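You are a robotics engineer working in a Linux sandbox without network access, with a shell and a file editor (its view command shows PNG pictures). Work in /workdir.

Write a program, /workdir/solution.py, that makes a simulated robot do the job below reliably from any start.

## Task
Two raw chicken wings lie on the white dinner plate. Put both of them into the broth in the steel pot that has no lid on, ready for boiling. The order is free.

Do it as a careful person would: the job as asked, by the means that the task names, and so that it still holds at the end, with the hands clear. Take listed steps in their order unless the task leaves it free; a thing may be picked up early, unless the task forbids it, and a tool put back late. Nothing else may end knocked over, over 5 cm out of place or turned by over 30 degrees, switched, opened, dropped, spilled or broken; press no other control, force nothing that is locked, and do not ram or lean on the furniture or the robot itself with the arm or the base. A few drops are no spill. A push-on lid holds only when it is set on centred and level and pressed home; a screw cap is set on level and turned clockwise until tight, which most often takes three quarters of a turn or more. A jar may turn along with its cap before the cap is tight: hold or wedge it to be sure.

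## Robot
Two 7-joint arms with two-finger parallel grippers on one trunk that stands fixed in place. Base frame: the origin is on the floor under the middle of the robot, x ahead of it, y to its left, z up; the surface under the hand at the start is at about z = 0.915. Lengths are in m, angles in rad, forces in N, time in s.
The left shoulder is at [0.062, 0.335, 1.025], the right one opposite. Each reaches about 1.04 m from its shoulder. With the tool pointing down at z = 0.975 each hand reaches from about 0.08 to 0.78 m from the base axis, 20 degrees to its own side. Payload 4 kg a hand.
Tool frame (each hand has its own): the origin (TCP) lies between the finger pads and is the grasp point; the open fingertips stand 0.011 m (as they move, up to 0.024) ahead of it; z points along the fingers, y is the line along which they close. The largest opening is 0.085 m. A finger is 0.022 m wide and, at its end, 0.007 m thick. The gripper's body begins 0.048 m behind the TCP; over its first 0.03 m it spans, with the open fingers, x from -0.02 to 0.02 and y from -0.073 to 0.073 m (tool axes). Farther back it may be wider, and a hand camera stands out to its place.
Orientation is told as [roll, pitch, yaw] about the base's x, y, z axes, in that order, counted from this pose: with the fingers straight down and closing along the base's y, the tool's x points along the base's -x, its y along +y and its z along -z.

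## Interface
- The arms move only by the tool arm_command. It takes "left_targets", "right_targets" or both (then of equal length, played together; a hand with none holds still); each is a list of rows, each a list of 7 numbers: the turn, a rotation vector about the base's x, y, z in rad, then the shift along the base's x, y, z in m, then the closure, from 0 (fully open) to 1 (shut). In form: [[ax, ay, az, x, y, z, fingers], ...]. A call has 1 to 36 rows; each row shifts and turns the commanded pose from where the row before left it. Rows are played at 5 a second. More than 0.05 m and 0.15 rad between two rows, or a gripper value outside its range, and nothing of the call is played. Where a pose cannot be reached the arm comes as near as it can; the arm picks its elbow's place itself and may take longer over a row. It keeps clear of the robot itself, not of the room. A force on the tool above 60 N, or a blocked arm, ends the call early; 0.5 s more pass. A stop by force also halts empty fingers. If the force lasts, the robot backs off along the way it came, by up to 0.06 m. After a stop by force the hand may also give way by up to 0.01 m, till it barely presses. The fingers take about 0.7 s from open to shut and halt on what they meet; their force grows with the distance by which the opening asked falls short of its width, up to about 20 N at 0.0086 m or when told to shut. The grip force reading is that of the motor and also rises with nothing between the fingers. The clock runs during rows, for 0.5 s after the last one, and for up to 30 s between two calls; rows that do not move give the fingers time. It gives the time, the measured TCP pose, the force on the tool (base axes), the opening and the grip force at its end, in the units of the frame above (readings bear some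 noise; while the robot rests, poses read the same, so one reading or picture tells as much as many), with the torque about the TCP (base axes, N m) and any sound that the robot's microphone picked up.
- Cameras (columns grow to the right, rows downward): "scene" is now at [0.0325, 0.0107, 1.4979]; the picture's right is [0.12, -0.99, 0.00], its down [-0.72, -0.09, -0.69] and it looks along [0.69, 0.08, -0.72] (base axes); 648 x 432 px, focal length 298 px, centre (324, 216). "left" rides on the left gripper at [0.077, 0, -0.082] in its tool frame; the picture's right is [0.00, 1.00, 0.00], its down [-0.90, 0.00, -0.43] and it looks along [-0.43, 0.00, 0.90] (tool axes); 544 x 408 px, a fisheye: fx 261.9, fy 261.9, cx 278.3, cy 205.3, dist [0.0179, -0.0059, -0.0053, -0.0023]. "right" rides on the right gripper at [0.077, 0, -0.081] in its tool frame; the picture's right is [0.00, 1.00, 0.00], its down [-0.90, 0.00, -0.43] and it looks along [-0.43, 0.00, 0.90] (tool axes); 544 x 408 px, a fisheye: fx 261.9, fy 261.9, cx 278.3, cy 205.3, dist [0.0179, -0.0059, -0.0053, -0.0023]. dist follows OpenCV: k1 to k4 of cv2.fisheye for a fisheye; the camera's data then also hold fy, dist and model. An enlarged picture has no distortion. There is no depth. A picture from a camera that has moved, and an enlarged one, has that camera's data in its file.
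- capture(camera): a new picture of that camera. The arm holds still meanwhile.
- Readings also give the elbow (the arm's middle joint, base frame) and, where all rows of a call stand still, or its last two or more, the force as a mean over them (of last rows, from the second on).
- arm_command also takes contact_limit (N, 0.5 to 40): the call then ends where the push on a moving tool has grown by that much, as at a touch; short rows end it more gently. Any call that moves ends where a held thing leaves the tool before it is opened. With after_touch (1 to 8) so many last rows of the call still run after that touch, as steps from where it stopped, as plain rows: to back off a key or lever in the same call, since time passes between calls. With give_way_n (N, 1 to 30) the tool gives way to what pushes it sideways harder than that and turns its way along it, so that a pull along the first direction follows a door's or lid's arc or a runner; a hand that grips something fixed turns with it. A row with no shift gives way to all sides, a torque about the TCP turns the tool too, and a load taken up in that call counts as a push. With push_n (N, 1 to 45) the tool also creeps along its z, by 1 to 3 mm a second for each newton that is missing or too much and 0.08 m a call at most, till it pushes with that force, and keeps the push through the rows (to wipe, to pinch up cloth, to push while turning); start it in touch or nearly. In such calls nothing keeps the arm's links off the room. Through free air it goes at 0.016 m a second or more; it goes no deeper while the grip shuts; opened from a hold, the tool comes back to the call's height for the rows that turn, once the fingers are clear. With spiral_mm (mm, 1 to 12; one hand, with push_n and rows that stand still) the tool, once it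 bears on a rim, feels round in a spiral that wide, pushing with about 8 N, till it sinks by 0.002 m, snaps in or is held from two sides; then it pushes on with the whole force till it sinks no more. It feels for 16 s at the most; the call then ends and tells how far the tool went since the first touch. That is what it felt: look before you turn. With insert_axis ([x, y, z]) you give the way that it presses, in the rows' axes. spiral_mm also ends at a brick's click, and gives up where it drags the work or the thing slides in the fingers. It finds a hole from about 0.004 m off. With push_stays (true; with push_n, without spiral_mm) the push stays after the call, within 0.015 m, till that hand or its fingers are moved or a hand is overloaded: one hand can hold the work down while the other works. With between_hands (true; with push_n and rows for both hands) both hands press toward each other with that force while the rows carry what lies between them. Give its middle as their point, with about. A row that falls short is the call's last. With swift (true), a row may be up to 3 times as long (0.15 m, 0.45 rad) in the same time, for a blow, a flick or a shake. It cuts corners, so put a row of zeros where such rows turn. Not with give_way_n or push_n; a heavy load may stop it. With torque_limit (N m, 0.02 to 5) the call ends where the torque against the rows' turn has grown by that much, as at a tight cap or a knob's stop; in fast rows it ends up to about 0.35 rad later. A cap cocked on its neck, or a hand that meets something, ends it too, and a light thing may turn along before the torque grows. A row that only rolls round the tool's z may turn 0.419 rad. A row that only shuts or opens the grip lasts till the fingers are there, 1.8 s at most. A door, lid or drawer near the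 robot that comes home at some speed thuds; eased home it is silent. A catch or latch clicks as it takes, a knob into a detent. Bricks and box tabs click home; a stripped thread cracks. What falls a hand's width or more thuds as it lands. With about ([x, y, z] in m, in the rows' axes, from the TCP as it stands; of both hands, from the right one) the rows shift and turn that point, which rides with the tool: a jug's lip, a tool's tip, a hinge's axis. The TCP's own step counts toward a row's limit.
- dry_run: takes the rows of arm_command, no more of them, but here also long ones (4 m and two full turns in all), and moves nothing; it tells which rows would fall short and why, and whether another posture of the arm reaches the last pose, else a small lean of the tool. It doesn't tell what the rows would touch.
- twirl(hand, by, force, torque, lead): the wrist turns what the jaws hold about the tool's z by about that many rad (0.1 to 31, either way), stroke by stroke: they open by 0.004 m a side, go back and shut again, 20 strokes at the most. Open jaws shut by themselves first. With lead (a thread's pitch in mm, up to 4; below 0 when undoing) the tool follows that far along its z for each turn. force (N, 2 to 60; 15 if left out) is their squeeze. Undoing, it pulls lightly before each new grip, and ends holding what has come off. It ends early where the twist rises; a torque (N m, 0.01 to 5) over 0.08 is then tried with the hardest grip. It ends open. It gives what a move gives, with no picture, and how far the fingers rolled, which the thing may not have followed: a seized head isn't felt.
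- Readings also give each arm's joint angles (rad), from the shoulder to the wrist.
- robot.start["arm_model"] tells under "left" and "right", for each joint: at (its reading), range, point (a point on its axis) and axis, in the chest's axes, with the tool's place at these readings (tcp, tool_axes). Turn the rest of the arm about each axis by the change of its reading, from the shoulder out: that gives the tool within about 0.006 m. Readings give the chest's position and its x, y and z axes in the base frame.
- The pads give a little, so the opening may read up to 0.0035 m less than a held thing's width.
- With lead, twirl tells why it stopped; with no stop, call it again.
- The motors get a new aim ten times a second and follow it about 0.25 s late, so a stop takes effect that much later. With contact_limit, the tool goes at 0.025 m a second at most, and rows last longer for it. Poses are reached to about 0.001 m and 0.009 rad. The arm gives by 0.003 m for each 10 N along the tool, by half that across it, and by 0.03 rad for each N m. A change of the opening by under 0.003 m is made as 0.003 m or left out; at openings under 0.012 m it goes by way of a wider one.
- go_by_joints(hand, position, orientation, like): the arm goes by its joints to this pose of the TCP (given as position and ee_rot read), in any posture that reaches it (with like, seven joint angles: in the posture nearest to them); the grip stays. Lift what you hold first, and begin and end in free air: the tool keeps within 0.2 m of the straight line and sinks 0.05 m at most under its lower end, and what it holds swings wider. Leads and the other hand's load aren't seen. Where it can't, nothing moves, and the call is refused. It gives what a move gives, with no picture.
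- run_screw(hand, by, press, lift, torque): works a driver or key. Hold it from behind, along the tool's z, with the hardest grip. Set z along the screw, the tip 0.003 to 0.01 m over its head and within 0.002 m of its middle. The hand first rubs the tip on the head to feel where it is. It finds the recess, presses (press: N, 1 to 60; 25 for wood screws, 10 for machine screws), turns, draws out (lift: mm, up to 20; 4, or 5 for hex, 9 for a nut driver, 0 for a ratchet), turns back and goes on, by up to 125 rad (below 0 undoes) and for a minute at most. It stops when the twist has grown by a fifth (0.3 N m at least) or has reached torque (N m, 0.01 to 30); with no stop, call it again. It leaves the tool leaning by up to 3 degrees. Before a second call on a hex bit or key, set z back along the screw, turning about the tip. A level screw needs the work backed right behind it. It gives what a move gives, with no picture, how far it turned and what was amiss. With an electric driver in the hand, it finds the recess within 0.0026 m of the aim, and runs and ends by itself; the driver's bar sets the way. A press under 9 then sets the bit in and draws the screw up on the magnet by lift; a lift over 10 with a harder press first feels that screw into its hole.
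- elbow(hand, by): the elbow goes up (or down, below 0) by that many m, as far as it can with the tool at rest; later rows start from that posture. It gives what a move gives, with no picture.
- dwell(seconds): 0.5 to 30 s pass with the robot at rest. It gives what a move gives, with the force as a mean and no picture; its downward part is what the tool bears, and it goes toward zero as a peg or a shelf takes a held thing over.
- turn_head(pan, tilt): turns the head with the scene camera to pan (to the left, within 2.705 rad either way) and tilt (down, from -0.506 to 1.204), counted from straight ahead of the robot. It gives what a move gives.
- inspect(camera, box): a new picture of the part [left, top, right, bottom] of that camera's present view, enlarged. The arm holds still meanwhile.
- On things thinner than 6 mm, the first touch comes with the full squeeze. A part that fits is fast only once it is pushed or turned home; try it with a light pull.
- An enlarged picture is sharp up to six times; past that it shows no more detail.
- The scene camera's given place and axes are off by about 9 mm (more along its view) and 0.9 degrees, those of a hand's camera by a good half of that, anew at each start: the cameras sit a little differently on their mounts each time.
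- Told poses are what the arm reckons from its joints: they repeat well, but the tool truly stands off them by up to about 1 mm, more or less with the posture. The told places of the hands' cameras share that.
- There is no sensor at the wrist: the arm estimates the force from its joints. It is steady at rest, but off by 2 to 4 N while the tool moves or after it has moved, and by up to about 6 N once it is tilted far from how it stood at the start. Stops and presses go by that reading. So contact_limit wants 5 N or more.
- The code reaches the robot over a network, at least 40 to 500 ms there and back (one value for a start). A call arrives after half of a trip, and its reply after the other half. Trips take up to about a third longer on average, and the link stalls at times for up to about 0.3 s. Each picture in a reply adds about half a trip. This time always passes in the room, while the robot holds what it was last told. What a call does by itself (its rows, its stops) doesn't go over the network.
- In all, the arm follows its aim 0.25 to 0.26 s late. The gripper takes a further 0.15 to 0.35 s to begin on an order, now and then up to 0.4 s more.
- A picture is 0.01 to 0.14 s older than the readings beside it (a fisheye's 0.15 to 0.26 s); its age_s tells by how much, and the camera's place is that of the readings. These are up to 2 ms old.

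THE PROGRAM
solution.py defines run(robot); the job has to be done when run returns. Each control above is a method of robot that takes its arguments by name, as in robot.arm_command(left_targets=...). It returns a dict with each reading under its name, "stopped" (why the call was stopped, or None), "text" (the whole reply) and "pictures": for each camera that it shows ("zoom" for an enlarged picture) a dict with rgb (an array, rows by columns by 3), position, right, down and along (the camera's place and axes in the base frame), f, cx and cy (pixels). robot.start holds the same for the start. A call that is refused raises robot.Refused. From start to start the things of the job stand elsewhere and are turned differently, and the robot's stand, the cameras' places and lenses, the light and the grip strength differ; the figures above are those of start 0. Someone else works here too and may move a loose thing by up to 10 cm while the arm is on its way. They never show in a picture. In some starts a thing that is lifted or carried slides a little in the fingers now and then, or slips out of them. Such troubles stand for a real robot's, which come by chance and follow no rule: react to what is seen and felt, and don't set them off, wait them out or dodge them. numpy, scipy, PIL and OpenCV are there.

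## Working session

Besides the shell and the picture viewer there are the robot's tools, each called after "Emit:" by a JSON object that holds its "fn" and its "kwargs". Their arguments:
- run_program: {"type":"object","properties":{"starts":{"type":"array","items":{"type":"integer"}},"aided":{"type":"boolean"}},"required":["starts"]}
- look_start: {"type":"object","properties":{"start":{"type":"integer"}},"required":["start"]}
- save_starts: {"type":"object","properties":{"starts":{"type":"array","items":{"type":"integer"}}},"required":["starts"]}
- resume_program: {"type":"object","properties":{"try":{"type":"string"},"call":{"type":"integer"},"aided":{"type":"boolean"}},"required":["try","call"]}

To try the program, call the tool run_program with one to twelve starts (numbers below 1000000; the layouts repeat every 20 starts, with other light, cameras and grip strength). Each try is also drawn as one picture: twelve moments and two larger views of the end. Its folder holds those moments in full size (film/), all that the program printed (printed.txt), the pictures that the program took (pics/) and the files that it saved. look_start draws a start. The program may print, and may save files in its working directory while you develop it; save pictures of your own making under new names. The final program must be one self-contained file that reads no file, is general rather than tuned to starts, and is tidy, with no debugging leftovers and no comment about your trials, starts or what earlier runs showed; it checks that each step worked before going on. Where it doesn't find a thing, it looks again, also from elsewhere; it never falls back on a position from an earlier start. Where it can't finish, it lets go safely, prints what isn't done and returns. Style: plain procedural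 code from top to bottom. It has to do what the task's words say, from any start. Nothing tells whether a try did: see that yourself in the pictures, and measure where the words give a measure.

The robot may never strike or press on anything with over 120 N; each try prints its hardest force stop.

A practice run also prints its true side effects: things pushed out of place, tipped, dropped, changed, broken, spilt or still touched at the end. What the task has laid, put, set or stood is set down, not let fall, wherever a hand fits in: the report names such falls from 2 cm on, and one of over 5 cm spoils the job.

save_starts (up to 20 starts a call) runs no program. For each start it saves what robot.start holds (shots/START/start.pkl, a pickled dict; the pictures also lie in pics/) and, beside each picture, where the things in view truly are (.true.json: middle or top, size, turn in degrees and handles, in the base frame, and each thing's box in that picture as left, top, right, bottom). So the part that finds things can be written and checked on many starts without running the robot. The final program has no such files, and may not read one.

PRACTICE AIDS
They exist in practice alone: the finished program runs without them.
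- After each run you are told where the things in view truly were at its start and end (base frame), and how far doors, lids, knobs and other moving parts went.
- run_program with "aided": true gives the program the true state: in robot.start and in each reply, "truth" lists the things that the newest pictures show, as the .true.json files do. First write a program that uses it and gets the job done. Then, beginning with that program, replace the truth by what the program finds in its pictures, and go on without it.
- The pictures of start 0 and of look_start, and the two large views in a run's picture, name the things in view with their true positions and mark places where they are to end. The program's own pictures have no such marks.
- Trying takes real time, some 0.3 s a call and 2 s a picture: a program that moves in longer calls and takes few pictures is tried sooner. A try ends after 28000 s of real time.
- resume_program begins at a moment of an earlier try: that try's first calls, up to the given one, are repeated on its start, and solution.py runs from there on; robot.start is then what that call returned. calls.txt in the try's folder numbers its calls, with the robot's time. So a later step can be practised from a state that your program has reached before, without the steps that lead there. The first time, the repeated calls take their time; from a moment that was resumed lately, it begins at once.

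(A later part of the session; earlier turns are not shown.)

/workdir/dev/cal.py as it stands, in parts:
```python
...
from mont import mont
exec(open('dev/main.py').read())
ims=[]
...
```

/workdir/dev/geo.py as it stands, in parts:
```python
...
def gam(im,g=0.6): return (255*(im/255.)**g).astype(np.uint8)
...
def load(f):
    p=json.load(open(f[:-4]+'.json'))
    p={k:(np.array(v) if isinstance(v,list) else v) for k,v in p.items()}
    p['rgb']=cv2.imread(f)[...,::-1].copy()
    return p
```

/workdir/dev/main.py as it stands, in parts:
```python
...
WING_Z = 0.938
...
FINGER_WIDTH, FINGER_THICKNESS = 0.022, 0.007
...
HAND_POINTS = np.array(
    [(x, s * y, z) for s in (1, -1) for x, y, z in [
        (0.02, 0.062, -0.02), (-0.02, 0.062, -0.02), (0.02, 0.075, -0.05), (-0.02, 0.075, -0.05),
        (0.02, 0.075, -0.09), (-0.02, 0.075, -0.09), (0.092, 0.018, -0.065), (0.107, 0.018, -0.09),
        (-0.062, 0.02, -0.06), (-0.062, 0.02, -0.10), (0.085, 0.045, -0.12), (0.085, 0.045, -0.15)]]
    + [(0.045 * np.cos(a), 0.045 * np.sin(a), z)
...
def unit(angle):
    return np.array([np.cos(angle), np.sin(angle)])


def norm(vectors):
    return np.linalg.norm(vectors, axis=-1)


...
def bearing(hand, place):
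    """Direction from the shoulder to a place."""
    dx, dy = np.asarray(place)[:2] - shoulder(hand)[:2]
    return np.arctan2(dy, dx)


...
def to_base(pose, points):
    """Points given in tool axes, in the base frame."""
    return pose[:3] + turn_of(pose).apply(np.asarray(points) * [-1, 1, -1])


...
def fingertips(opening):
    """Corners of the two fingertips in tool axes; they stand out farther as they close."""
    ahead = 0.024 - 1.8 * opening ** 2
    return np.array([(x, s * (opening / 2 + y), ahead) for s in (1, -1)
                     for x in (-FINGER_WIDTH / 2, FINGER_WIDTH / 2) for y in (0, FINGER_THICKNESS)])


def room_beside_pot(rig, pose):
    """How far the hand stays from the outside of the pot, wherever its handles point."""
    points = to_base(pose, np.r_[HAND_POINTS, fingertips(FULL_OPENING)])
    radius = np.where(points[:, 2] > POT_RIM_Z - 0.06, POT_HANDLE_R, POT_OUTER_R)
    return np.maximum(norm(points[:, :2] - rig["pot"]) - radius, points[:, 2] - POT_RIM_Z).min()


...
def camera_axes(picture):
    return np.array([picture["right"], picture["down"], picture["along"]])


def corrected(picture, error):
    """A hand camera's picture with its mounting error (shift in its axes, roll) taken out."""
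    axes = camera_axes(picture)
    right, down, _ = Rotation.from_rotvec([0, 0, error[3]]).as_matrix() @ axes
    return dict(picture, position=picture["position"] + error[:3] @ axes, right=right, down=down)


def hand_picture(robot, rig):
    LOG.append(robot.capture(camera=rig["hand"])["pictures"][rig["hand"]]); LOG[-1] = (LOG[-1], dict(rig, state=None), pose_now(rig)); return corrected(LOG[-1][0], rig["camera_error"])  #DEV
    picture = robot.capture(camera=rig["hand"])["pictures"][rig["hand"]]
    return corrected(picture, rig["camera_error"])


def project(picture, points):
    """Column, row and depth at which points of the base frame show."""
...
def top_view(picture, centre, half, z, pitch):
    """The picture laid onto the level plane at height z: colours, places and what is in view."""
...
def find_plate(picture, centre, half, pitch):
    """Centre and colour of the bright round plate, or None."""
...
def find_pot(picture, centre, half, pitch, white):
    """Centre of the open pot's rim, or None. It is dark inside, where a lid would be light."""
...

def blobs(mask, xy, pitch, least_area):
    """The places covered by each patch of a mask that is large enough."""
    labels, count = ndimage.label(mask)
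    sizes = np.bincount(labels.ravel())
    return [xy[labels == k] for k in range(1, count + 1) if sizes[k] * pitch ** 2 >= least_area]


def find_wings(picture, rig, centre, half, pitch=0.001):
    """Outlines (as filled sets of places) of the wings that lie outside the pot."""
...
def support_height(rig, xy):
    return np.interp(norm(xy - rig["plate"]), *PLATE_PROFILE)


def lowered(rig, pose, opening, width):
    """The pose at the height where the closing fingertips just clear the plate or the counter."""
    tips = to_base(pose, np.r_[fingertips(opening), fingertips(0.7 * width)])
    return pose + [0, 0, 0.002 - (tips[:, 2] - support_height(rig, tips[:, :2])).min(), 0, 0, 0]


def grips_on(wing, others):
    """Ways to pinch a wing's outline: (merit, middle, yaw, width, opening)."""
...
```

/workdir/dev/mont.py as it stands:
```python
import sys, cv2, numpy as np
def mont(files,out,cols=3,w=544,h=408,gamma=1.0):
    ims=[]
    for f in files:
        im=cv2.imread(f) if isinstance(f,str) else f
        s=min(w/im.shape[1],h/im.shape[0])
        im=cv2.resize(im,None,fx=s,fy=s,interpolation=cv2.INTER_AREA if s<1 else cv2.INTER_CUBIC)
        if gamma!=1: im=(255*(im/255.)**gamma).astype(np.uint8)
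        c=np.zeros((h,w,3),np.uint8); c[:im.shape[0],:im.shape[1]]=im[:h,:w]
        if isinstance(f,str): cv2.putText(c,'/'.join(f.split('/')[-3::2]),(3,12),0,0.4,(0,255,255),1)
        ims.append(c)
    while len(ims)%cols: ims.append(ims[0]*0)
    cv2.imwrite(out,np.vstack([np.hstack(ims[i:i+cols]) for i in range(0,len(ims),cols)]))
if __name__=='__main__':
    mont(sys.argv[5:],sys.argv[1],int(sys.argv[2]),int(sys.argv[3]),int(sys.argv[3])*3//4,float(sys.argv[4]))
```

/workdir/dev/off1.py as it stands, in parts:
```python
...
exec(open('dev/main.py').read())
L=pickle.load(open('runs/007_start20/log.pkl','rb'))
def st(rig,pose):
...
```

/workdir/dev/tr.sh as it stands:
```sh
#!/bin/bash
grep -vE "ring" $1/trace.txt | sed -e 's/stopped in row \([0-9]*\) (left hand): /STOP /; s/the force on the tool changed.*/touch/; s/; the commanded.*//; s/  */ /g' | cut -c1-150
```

View /workdir/dev/o.png

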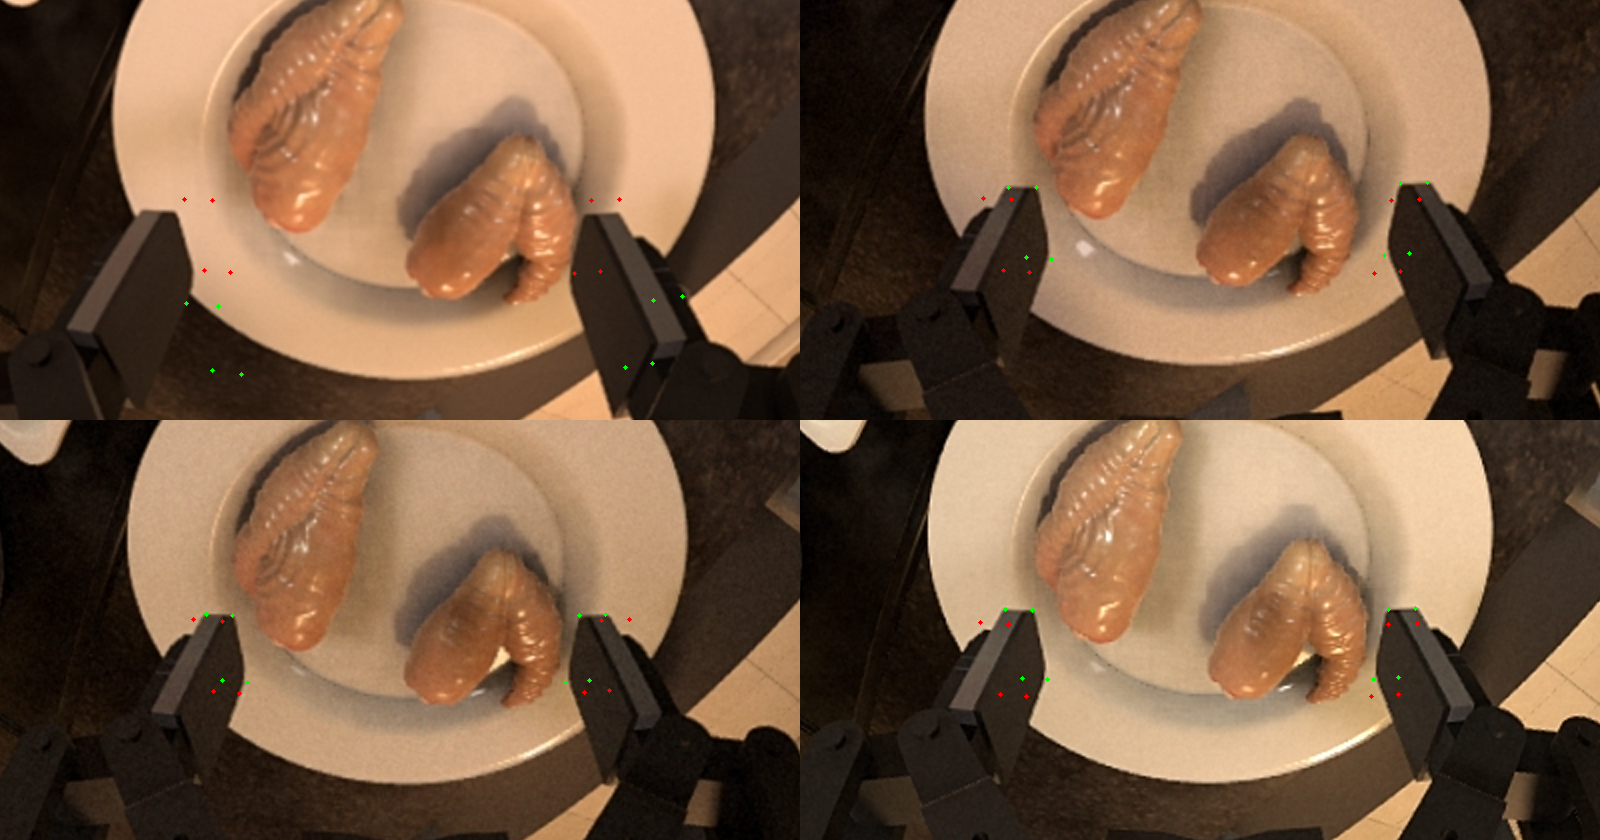

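```bash
cd /workdir && cat > dev/cal2.py <<'E'
import pickle,sys,glob,time,numpy as np,cv2
sys.path.insert(0,'dev')
from mont import mont
exec(open('dev/main.py').read())
def fit(picture, pose, opening):
    inner, outer, edge = opening / 2, opening / 2 + FINGER_THICKNESS, FINGER_WIDTH / 2
    tip = fingertips(opening)[0, 2]
    outline = [((edge, inner, tip), (-edge, inner, tip), (0, -0.7, 0.4)),
               ((edge, inner, tip), (edge, outer, tip), (0.5, 0, 0.7)),
               ((edge, outer, tip), (edge, outer, tip - 0.012), (0, 0.8, 0))]
    points = np.concatenate([np.linspace(start, end, 8)[1:-1] for start, end, _ in outline])
    outward = np.repeat([direction for _, _, direction in outline], 6, axis=0)
    points, outward = (np.r_[half, half * [1, -1, 1]] for half in (points, outward))
    red = cv2.GaussianBlur(picture["rgb"][..., 0].astype(np.float32), (0, 0), 0.7)
    bright = np.clip((red / np.percentile(red, 90) - 0.3) / 0.4, 0, 1)
    best = np.zeros(4)
    for step, count, rolls, margin in ((0.0015, 15, (0,), 0.002), (0.0005, 6, np.arange(-6, 7) * 0.005, 0.001)):
        shifts = best[:3] + (np.indices([2 * count + 1] * 3).reshape(3, -1).T - count) * step
        best_contrast = -1.0
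        for roll in rolls:
            rolled = corrected(picture, np.array([0, 0, 0, roll]))
            values = []
            for side in (margin, -margin):
                samples = to_base(pose, points + side * outward) - (shifts @ camera_axes(picture))[:, None]
                col, row, _ = project(rolled, samples)
                values.append(ndimage.map_coordinates(bright, [row, col], order=1))
            contrast = (values[0] - values[1]).mean(1)
            if contrast.max() > best_contrast:
                best, best_contrast = np.r_[shifts[contrast.argmax()], roll], contrast.max()
        if step>0.001: c1=best_contrast; far=norm((shifts-best[:3])*[1,1,0.4])>0.008; c2=contrast[far].max()
    return best,c1,c2,best_contrast
import builtins
P=builtins.print
print=lambda *a:None
seen=set()
for d in sorted(glob.glob('runs/0*/log.pkl')):
    s=int(d.split('start')[1].split('/')[0])
    if d<'runs/007' or s in seen: continue
    seen.add(s)
    L=pickle.load(open(d,'rb'))
    p,rig,pose=L[1]; t=time.time()
    e,c1,c2,c3=fit(p,pose,0.085); t=time.time()-t
    old=L[-1][1]['camera_error']
    out=''
    for err in (old,e):
        pl=find_plate(corrected(L[0][0],err),rig['plate'],0.3,0.001)
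        j=[i for i,l in enumerate(L) if 'in_pot' in l[1]][0]-1
        pot=find_pot(corrected(L[j][0],err),L[j][1]['pot'],0.3,0.001,1.3*rig['white'])
        dy=round((pot[1]-0.133)/0.05)*0.05
        out+=f" | {(err*1000).round(1)} plate {((pl[0]-[0.36,-0.02+dy])*1000).round() if pl else None} pot {((pot-[0.68,0.133+dy])*1000).round()}"
    P(s,f'{c1:.2f} {c2:.2f} {c3:.2f}',out)
P(t)
E
python3 dev/cal2.py
```

```text
20 0.81 0.50 0.72  | [ 2.  -0.5 -6.5  0. ] plate [ 2. -2.] pot [ 2. -1.] | [ 2.  -0.5 -6.5  0. ] plate [ 2. -2.] pot [ 2. -1.]
21 0.87 0.53 0.81  | [-2.5 -3.   4.   0. ] plate [-2. -1.] pot [-1. -1.] | [-2.5 -2.5  4.5  0. ] plate [-3.  0.] pot [-2. -1.]
22 0.81 0.55 0.73  | [ 1.5 -1.5  4.5  0. ] plate [ 4. -3.] pot [ 3. -2.] | [ 2. -1.  5. -5.] plate [ 2. -4.] pot [ 2. -2.]
23 0.78 0.53 0.72  | [  1.5  -1.5  -3.  -10. ] plate [0. 0.] pot [1. 1.] | [  1.5  -1.5  -2.5 -10. ] plate [0. 0.] pot [1. 1.]
24 0.82 0.52 0.74  | [-3.   2.  -8.5  0. ] plate [1. 3.] pot [0. 1.] | [-3.  2. -9.  0.] plate [1. 3.] pot [0. 0.]
25 0.87 0.58 0.78  | [ 0. -1.  4.  5.] plate [1. 0.] pot [ 1. -2.] | [ 0.5 -1.   4.   0. ] plate [ 1. -1.] pot [ 0. -3.]
26 0.87 0.54 0.81  | [ -2.   -2.    0.5 -10. ] plate [ 3. -4.] pot [ 4. -2.] | [ -2.   -1.5   1.  -10. ] plate [ 3. -4.] pot [ 3. -2.]
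27 0.77 0.51 0.71  | [ 4.  -1.5 -2.  -5. ] plate [ 3. -1.] pot [ 2. -1.] | [ 4.  -1.5 -1.5 -5. ] plate [ 3. -0.] pot [ 2. -1.]Traceback (most recent call last):
  File "/workdir/dev/cal2.py", line 49, in <module>
    dy=round((pot[1]-0.133)/0.05)*0.05
              ~~~^^^
TypeError: 'NoneType' object is not subscriptable
```

```bash
cd /workdir && python3 - <<'E'
s=open('dev/cal2.py').read()
s=s.replace("0.3,0.001,1.3*rig['white'])","0.3,0.0015,1.3*rig['white'])\n        if pot is None: pot=np.array([9,0.133])")
s=s.replace("for err in (old,e):","for err in (e,):").replace("rig['plate'],0.3,0.001)","rig['plate'],0.3,0.002)")
open('dev/cal2.py','w').write(s)
E
python3 dev/cal2.py
```

```text
20 0.81 0.50 0.72  | [ 2.  -0.5 -6.5  0. ] plate [ 1. -1.] pot [ 3. -3.]
21 0.87 0.53 0.81  | [-2.5 -2.5  4.5  0. ] plate [-2. -1.] pot [-1. -2.]
22 0.81 0.55 0.73  | [ 2. -1.  5. -5.] plate [ 2. -3.] pot [ 2. -2.]
23 0.78 0.53 0.72  | [  1.5  -1.5  -2.5 -10. ] plate [0. 1.] pot [2. 1.]
24 0.82 0.52 0.74  | [-3.  2. -9.  0.] plate [1. 3.] pot [1. 0.]
25 0.87 0.58 0.78  | [ 0.5 -1.   4.   0. ] plate [1. 0.] pot [ 2. -4.]
26 0.87 0.54 0.81  | [ -2.   -1.5   1.  -10. ] plate [ 3. -3.] pot [ 4. -3.]
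27 0.77 0.51 0.71  | [ 4.  -1.5 -1.5 -5. ] plate [ 3. -0.] pot [ 1. -3.]
28 0.72 0.43 0.64  | [ 5.  -1.   9.5 -5. ] plate [ 1. -3.] pot [ 2. -2.]
29 0.89 0.54 0.80  | [-4.   3.  -4.5 -5. ] plate [3. 0.] pot [ 9. -1.]
30 0.82 0.51 0.74  | [  1.5  -0.5 -11.    0. ] plate [ 1. -5.] pot [ 2. -3.]
31 0.83 0.54 0.78  | [ 1.5 -7.5 -2.  15. ] plate [ 2. -3.] pot [ 4. -2.]
32 0.84 0.55 0.75  | [ 0.5 -0.5  4.   0. ] plate [1. 0.] pot [ 1. -3.]
33 0.84 0.50 0.76  | [ 1.   4.  -3.5 10. ] plate [ 4. -1.] pot [ 4. -2.]
34 0.88 0.55 0.83  | [-5.  -4.  -2.5 10. ] plate [1. 0.] pot [ 3. -1.]
35 0.80 0.48 0.73  | [  5.5   1.5  -2.5 -10. ] plate [ 3. -3.] pot [ 5. -3.]
36 0.77 0.46 0.74  | [-0.5 -3.5 11.5  0. ] plate [1. 1.] pot [ 3. -2.]
37 0.83 0.47 0.76  | [-0.5 -0.5 14.   0. ] plate [ 2. -6.] pot [ 5. -2.]
38 0.81 0.56 0.77  | [-2.   0.5 -7.   0. ] plate [ 0. -3.] pot [ 1. -4.]
0.30372071266174316
```

```bash
cd /workdir && python3 - <<'E'
s=open('dev/main.py').read()
a=s.index('    outline = [((edge, inner, tip), (-edge'); b=s.index('def blobs(')
s=s[:a]+'''    outline = [((edge, inner, tip), (-edge, inner, tip), (0, -0.7, 0.4)),
               ((edge, inner, tip), (edge, outer, tip), (0.5, 0, 0.7)),
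               ((edge, outer, tip), (edge, outer, tip - 0.012), (0, 0.8, 0))]
    points = np.concatenate([np.linspace(start, end, 8)[1:-1] for start, end, _ in outline])
    outward = np.repeat([direction for _, _, direction in outline], 6, axis=0)
    points, outward = (np.r_[half, half * [1, -1, 1]] for half in (points, outward))
    red = cv2.GaussianBlur(picture["rgb"][..., 0].astype(np.float32), (0, 0), 0.7)
    bright = np.clip((red / np.percentile(red, 90) - 0.3) / 0.4, 0, 1)
    best = np.zeros(4)
    for step, count, rolls, margin in ((0.0015, 15, (0,), 0.002), (0.0005, 6, np.arange(-6, 7) * 0.005, 0.001)):
        shifts = best[:3] + (np.indices([2 * count + 1] * 3).reshape(3, -1).T - count) * step
        best_contrast = -np.inf
        for roll in rolls:
            rolled = corrected(picture, np.array([0, 0, 0, roll]))
            values = []
            for side in (margin, -margin):
                samples = to_base(pose, points + side * outward) - (shifts @ camera_axes(picture))[:, None]
                col, row, _ = project(rolled, samples)
                values.append(ndimage.map_coordinates(bright, [row, col], order=1))
            contrast = (values[0] - values[1]).mean(1)
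            if contrast.max() > best_contrast:
                best, best_contrast = np.r_[shifts[contrast.argmax()], roll], contrast.max()
    print("   camera", (best * 1000).round(1), round(best_contrast, 2))  #DEV
    return best, best_contrast


'''+s[b:]
open('dev/main.py','w').write(s)
E
python3 dev/summ.py 009 | cut -c1-1100
```

```text
009_start21 146.4 pot[] g(0.324,-0.102)>(0.323,-0.095) TEST drop at 0.4 [ 0.452 -0.039  1.2  ] heard', 'thud')] pot[] g(0.469,-0.108)>(0.469,-0.107) touch0.95 pot[48] g(0.41,-0.118)>(0.409,-0.118) TEST drop at 0.67 [ 0.566 -0.007  1.2  ] heard', 'thud')] pot[40, 47] Both win
009_start22 183.9 pot[] g(0.327,-0.053)>(0.327,-0.054) TEST drop at 0.67 [0.544 0.045 1.2  ] heard', 'thud')] pot[] g(0.392,-0.102)>(0.391,-0.093) slide t74.0 z0.972 (0.0327, 12.3)->(0.0319, 8.3) touch0.947 pot[40] g(0.426,-0.039)>(0.424,-0.037) TEST drop at 0.46 [0.514 0.017 1.2  ] heard', 'thud')] pot[39] g(0.51,-0.025)>(0.509,-0.024) touch0.95 pot[37, 43] Both win
009_start23 302.7 pot[] g(0.327,0.002)>(0.325,-0.001) TEST drop at 0.36 [0.439 0.051 1.2  ] heard', 'thud')] pot[] g(0.402,0.003)>(0.401,0.003)>(0.402,0.005)>(0.401,0.003)>(0.402,0.001)>(0.408,-0.008) pot[] g(0.408,-0.006)>(0.402,0.002)>(0.407,-0.004)>(0.402,0.004)>(0.405,-0.003)>(0.409,-0.01) touch0.951 pot[42] g(0.359,-0.01)>(0.357,-0.007) TEST drop at 0.39 [0.47  0.052 1.198] heard', 'thud')] pot[43] g(0.463,0.084)>(0.462,0.082)>(0.469,0.092)>(0.465,0.099) touch0.966 g(0.484,0.098)>(0.48,0.105) touch0.966 pot[41] g(0.487,0.094)>(0.486,0.097)>(0.486,0.093)>(0.486,0.099) touch0.97 g(0.488,0.09)>(0.476,0.114) touch0.951 pot[81] Both win
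009_start24 210.5 pot[] g(0.325,-0.101)>(0.325,-0.1) TEST drop at 0.29 [ 0.42  -0.057  1.2  ] heard', 'thud')] pot[] g(0.424,-0.084)>(0.423,-0.088) SLIP t81.3 [0.392, -0.104, 0.968] g(0.4,-0.077)>(0.4,-0.079) touch0.949 pot[47] g(0.376,-0.142)>(0.376,-0.143) TEST drop at 0.3 [ 0.457 -0.087  1.2  ] heard', 'thud')] pot[47] g(0.365,-0.05)>(0.365,-0.05) slide t178.4 z0.97 (0.0382, 14.6)->(0.0394, 12.4) touch0.95 pot[48, 43] Both win
009_start25 329.5 pot[] g(0.325,-0.05)>(0.324,-0.049) TEST drop at 0.55 [0.505 0.03  1.2  ] heard', 'thud')] pot[] g(0.509,-0.054)>(0.508,-0.062)>(0.514,-0.055)>(0.516,-0.055) touch0.954 pot[42] g(0.413,-0.069)>(0.415,-0.065) TEST drop at 0.5 [0.523 0.013 1.199] heard', 'thud')] pot[43] g(0.494,-0.003)>(0.5,-0.016) touch0.969 slide t168.3 z0.993 (0.0228, 10.6)->(0.0216, 6.9) SLIP t171.4 [0.461, -0.038, 1.04] pot[42] pot[43] pot[43] pot[43] pot[42] pot[42] pot[43] pot[43] Not done
009_start26 243.3 pot[] g(0.329,-0.004)>(0.325,-0.003) TEST drop at 0.39 [0.454 0.055 1.199] heard', 'thud')] pot[] g(0.414,-0.001)>(0.408,0.011) touch0.95 pot[39] g(0.44,0.089)>(0.434,0.085) TEST drop at 0.46 [0.534 0.112 1.2  ] heard', 'thud')] pot[39] g(0.424,0.112)>(0.426,0.11) touch0.972 touch0.972 touch0.966 pot[38, 46] Both win
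```

```bash
cd /workdir && cat > dev/drops.py <<'E'
import pickle,sys,glob,numpy as np,cv2
sys.path.insert(0,'dev')
from mont import mont
from geo import gam
exec(open('dev/main.py').read())
print=lambda *a:None
ims=[]
for s in sys.argv[2:]:
  L=pickle.load(open(f'runs/{sys.argv[1]}_start{s}/log.pkl','rb'))
  last=None;n=0
  for i,(p,rig,pose) in enumerate(L):
    if 'in_pot' not in rig or not(abs(pose[2]-1.16)<0.004 or abs(pose[2]-1.07)<0.004): continue
    p=corrected(p,rig['camera_error'])
    c=rig['plate']+[0.11,0.05]
    W=find_wings(p,rig,c,0.2)
    key=tuple(sorted(tuple((w.mean(0)/0.03).round()) for w in W))
    if key==last or not any(norm(w.mean(0)-rig['plate'])>0.07 for w in W) or n>=3: continue
    last=key;n+=1
    rgb,xy,seen=top_view(p,c,0.17,WING_Z,0.001)
    im=gam(rgb[...,::-1].astype(np.uint8),0.7).copy()
    m=np.zeros(im.shape[:2],np.uint8)
    for w in W:
        k=np.round((w-xy[0,0])*1000).astype(int); k=k[((k>=0)&(k<341)).all(1)]; m[tuple(k.T)]=1
    cv2.drawContours(im,cv2.findContours(m,cv2.RETR_LIST,cv2.CHAIN_APPROX_NONE)[0],-1,(0,255,0),1)
    im=im[::-1,::-1].copy(); cv2.putText(im,f'{s} #{i}',(3,14),0,0.5,(0,255,255),1); ims.append(im)
mont(ims,'dev/o.png',5,341,341)
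E
python3 dev/drops.py 009 21 22 23 24 25 26
```

```text
(no output)
```

View /workdir/dev/o.png

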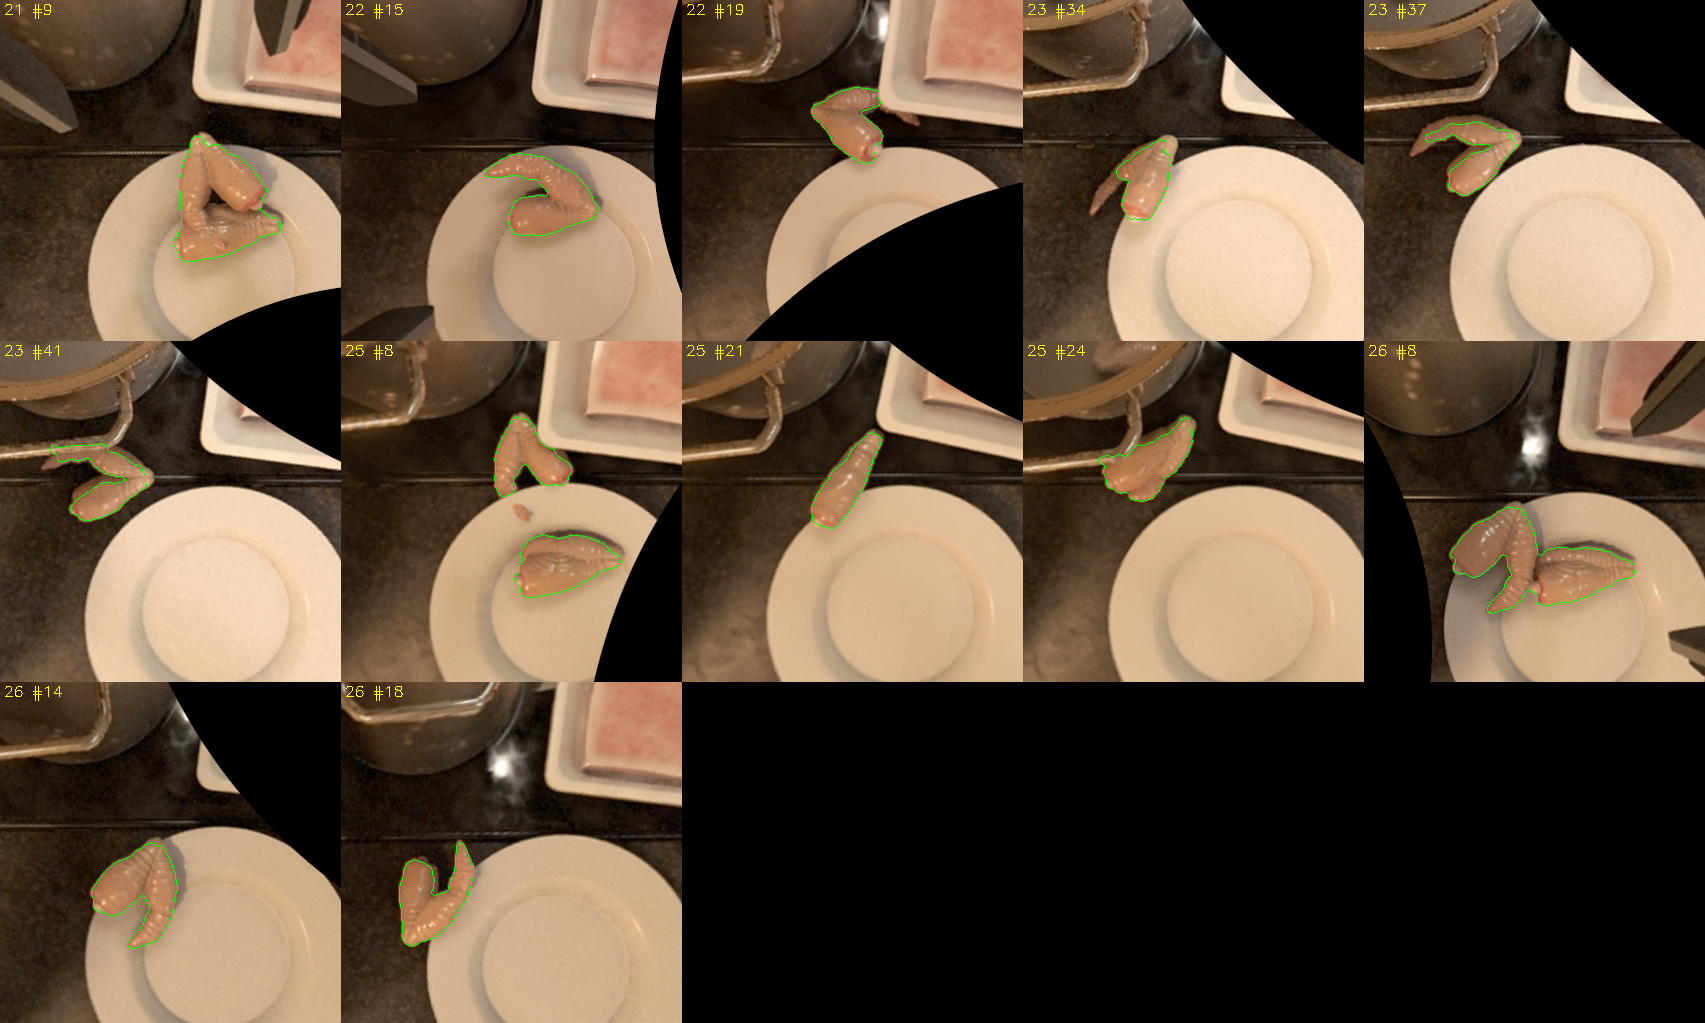

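```bash
cd /workdir && dev/tr.sh runs/009_start23 | awk '/TEST/{n++} n==1' | sed -n 4,24p; echo ...; dev/tr.sh runs/009_start23 | awk '/TEST/{n++} n==2' | grep -E "grasp|blob|STOP" | head -40; echo; dev/tr.sh runs/009_start26 | awk '/TEST/{n++} n==2' | grep -E "grasp|set down|STOP|fingers"
```

```text
49.2 move [ 0.649 0.146 1.201 2.843 0.326 -0.103] [0.7, -2.0, -0.1] 0.085 0.0851 0.0 
 in pot []
52.0 move [ 0.334 0.009 1.149 2.276 0.008 -0.002] [1.2, -1.8, 1.7] 0.085 0.0851 0.1 
 blob [0.403 0.003] 66 0.155 [-0.21, 0.2, 0.1]
 grasp 10.29 [0.402 0.003 0.951 1.745 0. 0. ] 0.063 0.079
53.9 move [ 0.396 0.042 1.07 1.742 -0.008 0.003] [-0.4, -2.2, 1.0] 0.085 0.0851 0.1 
 blob [0.402 0.003] 68 0.154 [-0.1, 0.2, 0.09]
 blob [ 0.585 -0.086] 19 0.057 [-0.08, 0.22, -0.05]
 grasp 10.3 [0.401 0.003 0.951 1.745 0. 0. ] 0.064 0.08
55.3 move [0.401 0.003 1.05 1.744 0.002 0.002] [0.4, -1.8, 2.0] 0.08 0.0802 0.0 
56.3 move [ 0.401 0.004 1.016 1.754 0.003 -0.005] [2.1, -3.6, 2.7] 0.08 0.0802 0.0 
 blob [0.397 0.017] 80 0.16 [-0.31, 0.22, 0.12]
 blob [ 0.583 -0.098] 28 0.078 [-0.17, 0.2, -0.04]
57.4 move [0.401 0.002 1.052 1.738 0.004 0.001] [1.9, -0.7, 1.7] 0.08 0.0802 0.0 
59.0 move [ 0.334 0.009 1.15 2.285 0.001 -0.002] [2.3, -2.2, 0.7] 0.085 0.0847 0.1 
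 blob [0.403 0.005] 66 0.154 [-0.21, 0.2, 0.1]
 grasp 10.32 [0.402 0.005 0.951 1.745 0. 0. ] 0.063 0.079
61.1 move [ 0.396 0.044 1.069 1.737 -0.007 0.002] [-1.8, -1.0, 0.9] 0.085 0.0851 0.2 
 blob [0.401 0.003] 67 0.154 [-0.21, 0.2, 0.1]
 blob [ 0.584 -0.086] 19 0.051 [-0.19, 0.22, -0.05]
 grasp 10.29 [0.401 0.003 0.951 1.745 0. 0. ] 0.063 0.079
...
 blob [0.465 0.083] 26 0.076 [-0.28, 0.2, 0.11]
 grasp 10.26 [0.463 0.084 0.972 2.356 0.39 0.089] 0.042 0.058
 blob [0.462 0.079] 30 0.077 [-0.22, 0.23, 0.15]
 grasp 9.99 [0.462 0.082 0.967 2.531 0.195 0.045] 0.056 0.072
 blob [0.456 0.082] 32 0.093 [-0.36, 0.22, 0.15]
 blob [0.487 0.093] 34 0.081 [-0.5, 0.25, 0.14]
 grasp 9.04 [0.469 0.092 0.973 2.356 0.589 0.115] 0.038 0.052
 blob [0.488 0.091] 32 0.079 [-0.39, 0.25, 0.17]
 grasp 8.58 [0.465 0.099 0.972 2.356 0.395 0.062] 0.034 0.05
 blob [0.484 0.086] 27 0.071 [-0.49, 0.25, 0.16]
202.6 move [0.465 0.099 0.966 2.357 0.396 0.069] [0.6, -1.4, 2.6] 0.04 0.0403 0.3 STOP touch
 blob [0.497 0.097] 34 0.083 [-0.57, 0.26, 0.16]
 blob [0.496 0.09 ] 23 0.074 [-0.52, 0.25, 0.17]
 blob [ 0.598 -0.115] 71 0.151 [-0.1, 0.27, 0.04]
 grasp 8.02 [0.484 0.098 0.951 2.443 0.59 0.108] 0.032 0.048
 blob [0.503 0.1 ] 35 0.083 [-0.45, 0.25, 0.19]
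 grasp 7.67 [0.48 0.105 0.947 2.356 0.396 0.056] 0.038 0.054
 blob [0.498 0.098] 32 0.084 [-0.54, 0.27, 0.19]
222.3 move [0.474 0.104 0.966 2.354 0.391 0.051] [1.0, -1.8, 4.5] 0.054 0.0543 0.0 STOP touch
 blob [0.498 0.098] 35 0.084 [-0.57, 0.26, 0.16]
 blob [0.496 0.092] 27 0.076 [-0.42, 0.24, 0.17]
 blob [ 0.597 -0.115] 72 0.147 [0.03, 0.27, 0.04]
 grasp 7.99 [0.487 0.094 0.951 2.531 0.588 0.12 ] 0.038 0.054
 blob [0.503 0.101] 37 0.085 [-0.42, 0.25, 0.2]
 grasp 7.41 [0.486 0.097 0.951 2.531 0.59 0.11 ] 0.043 0.058
 blob [0.5 0.099] 36 0.084 [-0.55, 0.27, 0.18]
 blob [0.492 0.091] 29 0.074 [-0.54, 0.25, 0.17]
 grasp 7.7 [0.486 0.093 0.951 2.531 0.587 0.123] 0.049 0.065
 blob [0.504 0.1 ] 38 0.083 [-0.39, 0.25, 0.19]
 grasp 7.08 [0.486 0.099 0.951 2.531 0.591 0.105] 0.045 0.0595
 blob [0.5 0.099] 37 0.084 [-0.52, 0.27, 0.18]
253.0 move [0.475 0.096 0.97 2.532 0.592 0.099] [2.3, -1.4, 4.7] 0.0595 0.0593 0.1 STOP touch
 blob [0.493 0.09 ] 29 0.073 [-0.54, 0.25, 0.16]
 grasp 7.67 [0.488 0.09 0.95 2.618 0.585 0.132] 0.051 0.067
 blob [0.504 0.101] 38 0.085 [-0.39, 0.25, 0.19]
 grasp 7.11 [0.476 0.114 0.948 2.269 0.398 0.038] 0.037 0.053
 blob [0.499 0.098] 37 0.081 [-0.44, 0.27, 0.18]
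289.5 move [ 0.673 0.114 0.951 2.137 0.06 -0.316] [1.2, -2.0, 2.5] 0.0242 0.027 10.7 STOP touch

138.7 fingers [ 0.534 0.112 1.2 2.577 0.156 -0.041] [0.0, 0.6, 1.9] 0.08 0.0802 0.1 [('heard', 'thud')]
140.5 fingers [ 0.534 0.112 1.2 2.577 0.156 -0.041] [0.1, 0.5, 1.7] 0.0241 0.0243 0.1 
 grasp 9.66 [0.424 0.112 0.962 0.175 0. 0. ] 0.056 0.072
 grasp 9.35 [0.426 0.11 0.965 2.793 0.199 0.017] 0.068 0.084
163.2 fingers [0.426 0.11 0.966 2.797 0.2 0.025] [0.0, -0.4, 0.9] 0.0544 0.0547 0.2 
164.6 fingers [0.426 0.11 0.966 2.797 0.2 0.025] [0.3, -0.8, 2.4] 0.0429 0.0433 1.2 
166.6 fingers [0.426 0.109 0.968 2.798 0.205 0.025] [-0.8, -1.5, 3.8] 0.0323 0.0319 3.6 
168.0 fingers [0.426 0.109 0.968 2.798 0.203 0.026] [-0.1, -1.1, 3.8] 0.0238 0.0232 6.9 
169.2 fingers [0.426 0.109 0.968 2.798 0.206 0.025] [-0.3, -1.3, 3.1] 0.0183 0.0198 7.2 
170.6 fingers [0.426 0.108 0.969 2.797 0.203 0.024] [-1.1, -2.0, 5.9] 0.0131 0.0156 12.9 
 set down [0.012 0.032] 0.0 0.28 gap 0.011 hand 0.016 wall 0.033
189.9 move [0.698 0.163 0.972 2.83 0.233 0.22 ] [2.0, 0.3, 2.8] 0.0131 0.0152 10.5 STOP touch
197.2 fingers [ 0.652 0.143 1.201 2.839 0.33 -0.101] [1.5, 1.6, -0.2] 0.0101 0.0133 17.5 
 set down [0.008 0.016] 0.35 0.28 gap 0.01 hand 0.018 wall 0.039
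209.0 move [0.692 0.147 0.972 3.185 0.233 0.222] [1.1, -0.7, 3.2] 0.0101 0.0129 16.2 STOP touch
 set down [0. 0.04] -0.7 0.28 gap 0.016 hand 0.019 wall 0.018
227.8 move [0.684 0.171 0.966 2.136 0.239 0.221] [-1.4, -0.8, 1.3] 0.0101 0.0129 16.2 STOP touch
229.6 fingers [0.684 0.172 0.965 2.134 0.226 0.224] [0.0, 0.1, -1.6] 0.076 0.076 0.0 
```

```bash
cd /workdir && cat > dev/gap.py <<'E'
import pickle,sys,glob,time,numpy as np,cv2
exec(open('dev/main.py').read())
import builtins
P=builtins.print
print=lambda *a:None
L=pickle.load(open('runs/009_start25/log.pkl','rb'))
p,rig,pose=L[24]; p=corrected(p,rig['camera_error'])
w=find_wings(p,rig,np.array([0.52,0.02]),0.1)[0]
P(w.mean(0),rig['pot'],rig['plate'])
G=grips_on(w,[]);P(len(G))
res=[]
for merit,middle,heading,width,opening in G[::2]:
    outward=bearing('left',middle); tp=np.arctan2(*(rig['pot']-middle)[::-1])
    for ht in(0,np.pi):
        yaw=outward+(heading+ht-outward)%(2*np.pi)
        if abs(yaw-outward-np.pi)>2.5: continue
        for lean in (0.4,0.6,0.8):
            for da in (-1.2,-0.8,-0.4,0,0.4,0.8,1.2):
                pose=lowered(rig,np.r_[middle,0.95,yaw,lean*unit(tp+da)],opening,width)
                pts=to_base(pose,HAND_POINTS)
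                low=(pts[:,2]-support_height(rig,pts[:,:2])).min()
                res.append((room_beside_pot(rig,pose),low,merit,width,lean,da,yaw,*pose[:3]))
R=np.array(res); R=R[R[:,1]>0.008]
P(R[np.argsort(-R[:,0])[:12]].round(3))
ok=R[R[:,0]>0.004]; P(ok[np.argsort(ok[:,9])[:12]].round(3))
E
python3 dev/gap.py
```

```text
[0.51866683 0.02288869] [0.682 0.081] [ 0.361 -0.072]
714
[[ 0.01   0.009  5.021  0.075  0.4    0.     0.175  0.496  0.027  0.94 ]
 [ 0.01   0.009  5.599  0.07   0.4    0.     0.087  0.494  0.03   0.941]
 [ 0.008  0.021  5.021  0.075  0.4   -0.4    0.175  0.496  0.027  0.942]
 [ 0.007  0.02   5.599  0.07   0.4   -0.4    0.087  0.494  0.03   0.942]
 [ 0.005  0.013  6.555  0.057  0.8   -0.8    1.92   0.502  0.053  0.951]
 [ 0.005  0.013  6.555  0.057  0.8   -0.8    5.061  0.502  0.053  0.951]
 [ 0.005  0.013  7.01   0.057  0.8   -0.8    1.92   0.503  0.051  0.951]
 [ 0.005  0.013  7.01   0.057  0.8   -0.8    5.061  0.503  0.051  0.951]
 [ 0.005  0.013  6.127  0.055  0.8   -0.8    1.92   0.503  0.055  0.95 ]
 [ 0.005  0.013  6.127  0.055  0.8   -0.8    5.061  0.503  0.055  0.95 ]
 [ 0.003  0.015  5.599  0.07   0.6   -0.8    0.087  0.494  0.03   0.949]
 [ 0.003  0.011  5.571  0.05   0.8   -0.8    1.833  0.504  0.058  0.952]]
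[[ 0.01   0.009  5.021  0.075  0.4    0.     0.175  0.496  0.027  0.94 ]
 [ 0.01   0.009  5.599  0.07   0.4    0.     0.087  0.494  0.03   0.941]
 [ 0.007  0.02   5.599  0.07   0.4   -0.4    0.087  0.494  0.03   0.942]
 [ 0.008  0.021  5.021  0.075  0.4   -0.4    0.175  0.496  0.027  0.942]
 [ 0.005  0.013  6.127  0.055  0.8   -0.8    1.92   0.503  0.055  0.95 ]
 [ 0.005  0.013  6.127  0.055  0.8   -0.8    5.061  0.503  0.055  0.95 ]
 [ 0.005  0.013  6.555  0.057  0.8   -0.8    1.92   0.502  0.053  0.951]
 [ 0.005  0.013  6.555  0.057  0.8   -0.8    5.061  0.502  0.053  0.951]
 [ 0.005  0.013  7.01   0.057  0.8   -0.8    5.061  0.503  0.051  0.951]
 [ 0.005  0.013  7.01   0.057  0.8   -0.8    1.92   0.503  0.051  0.951]]
```

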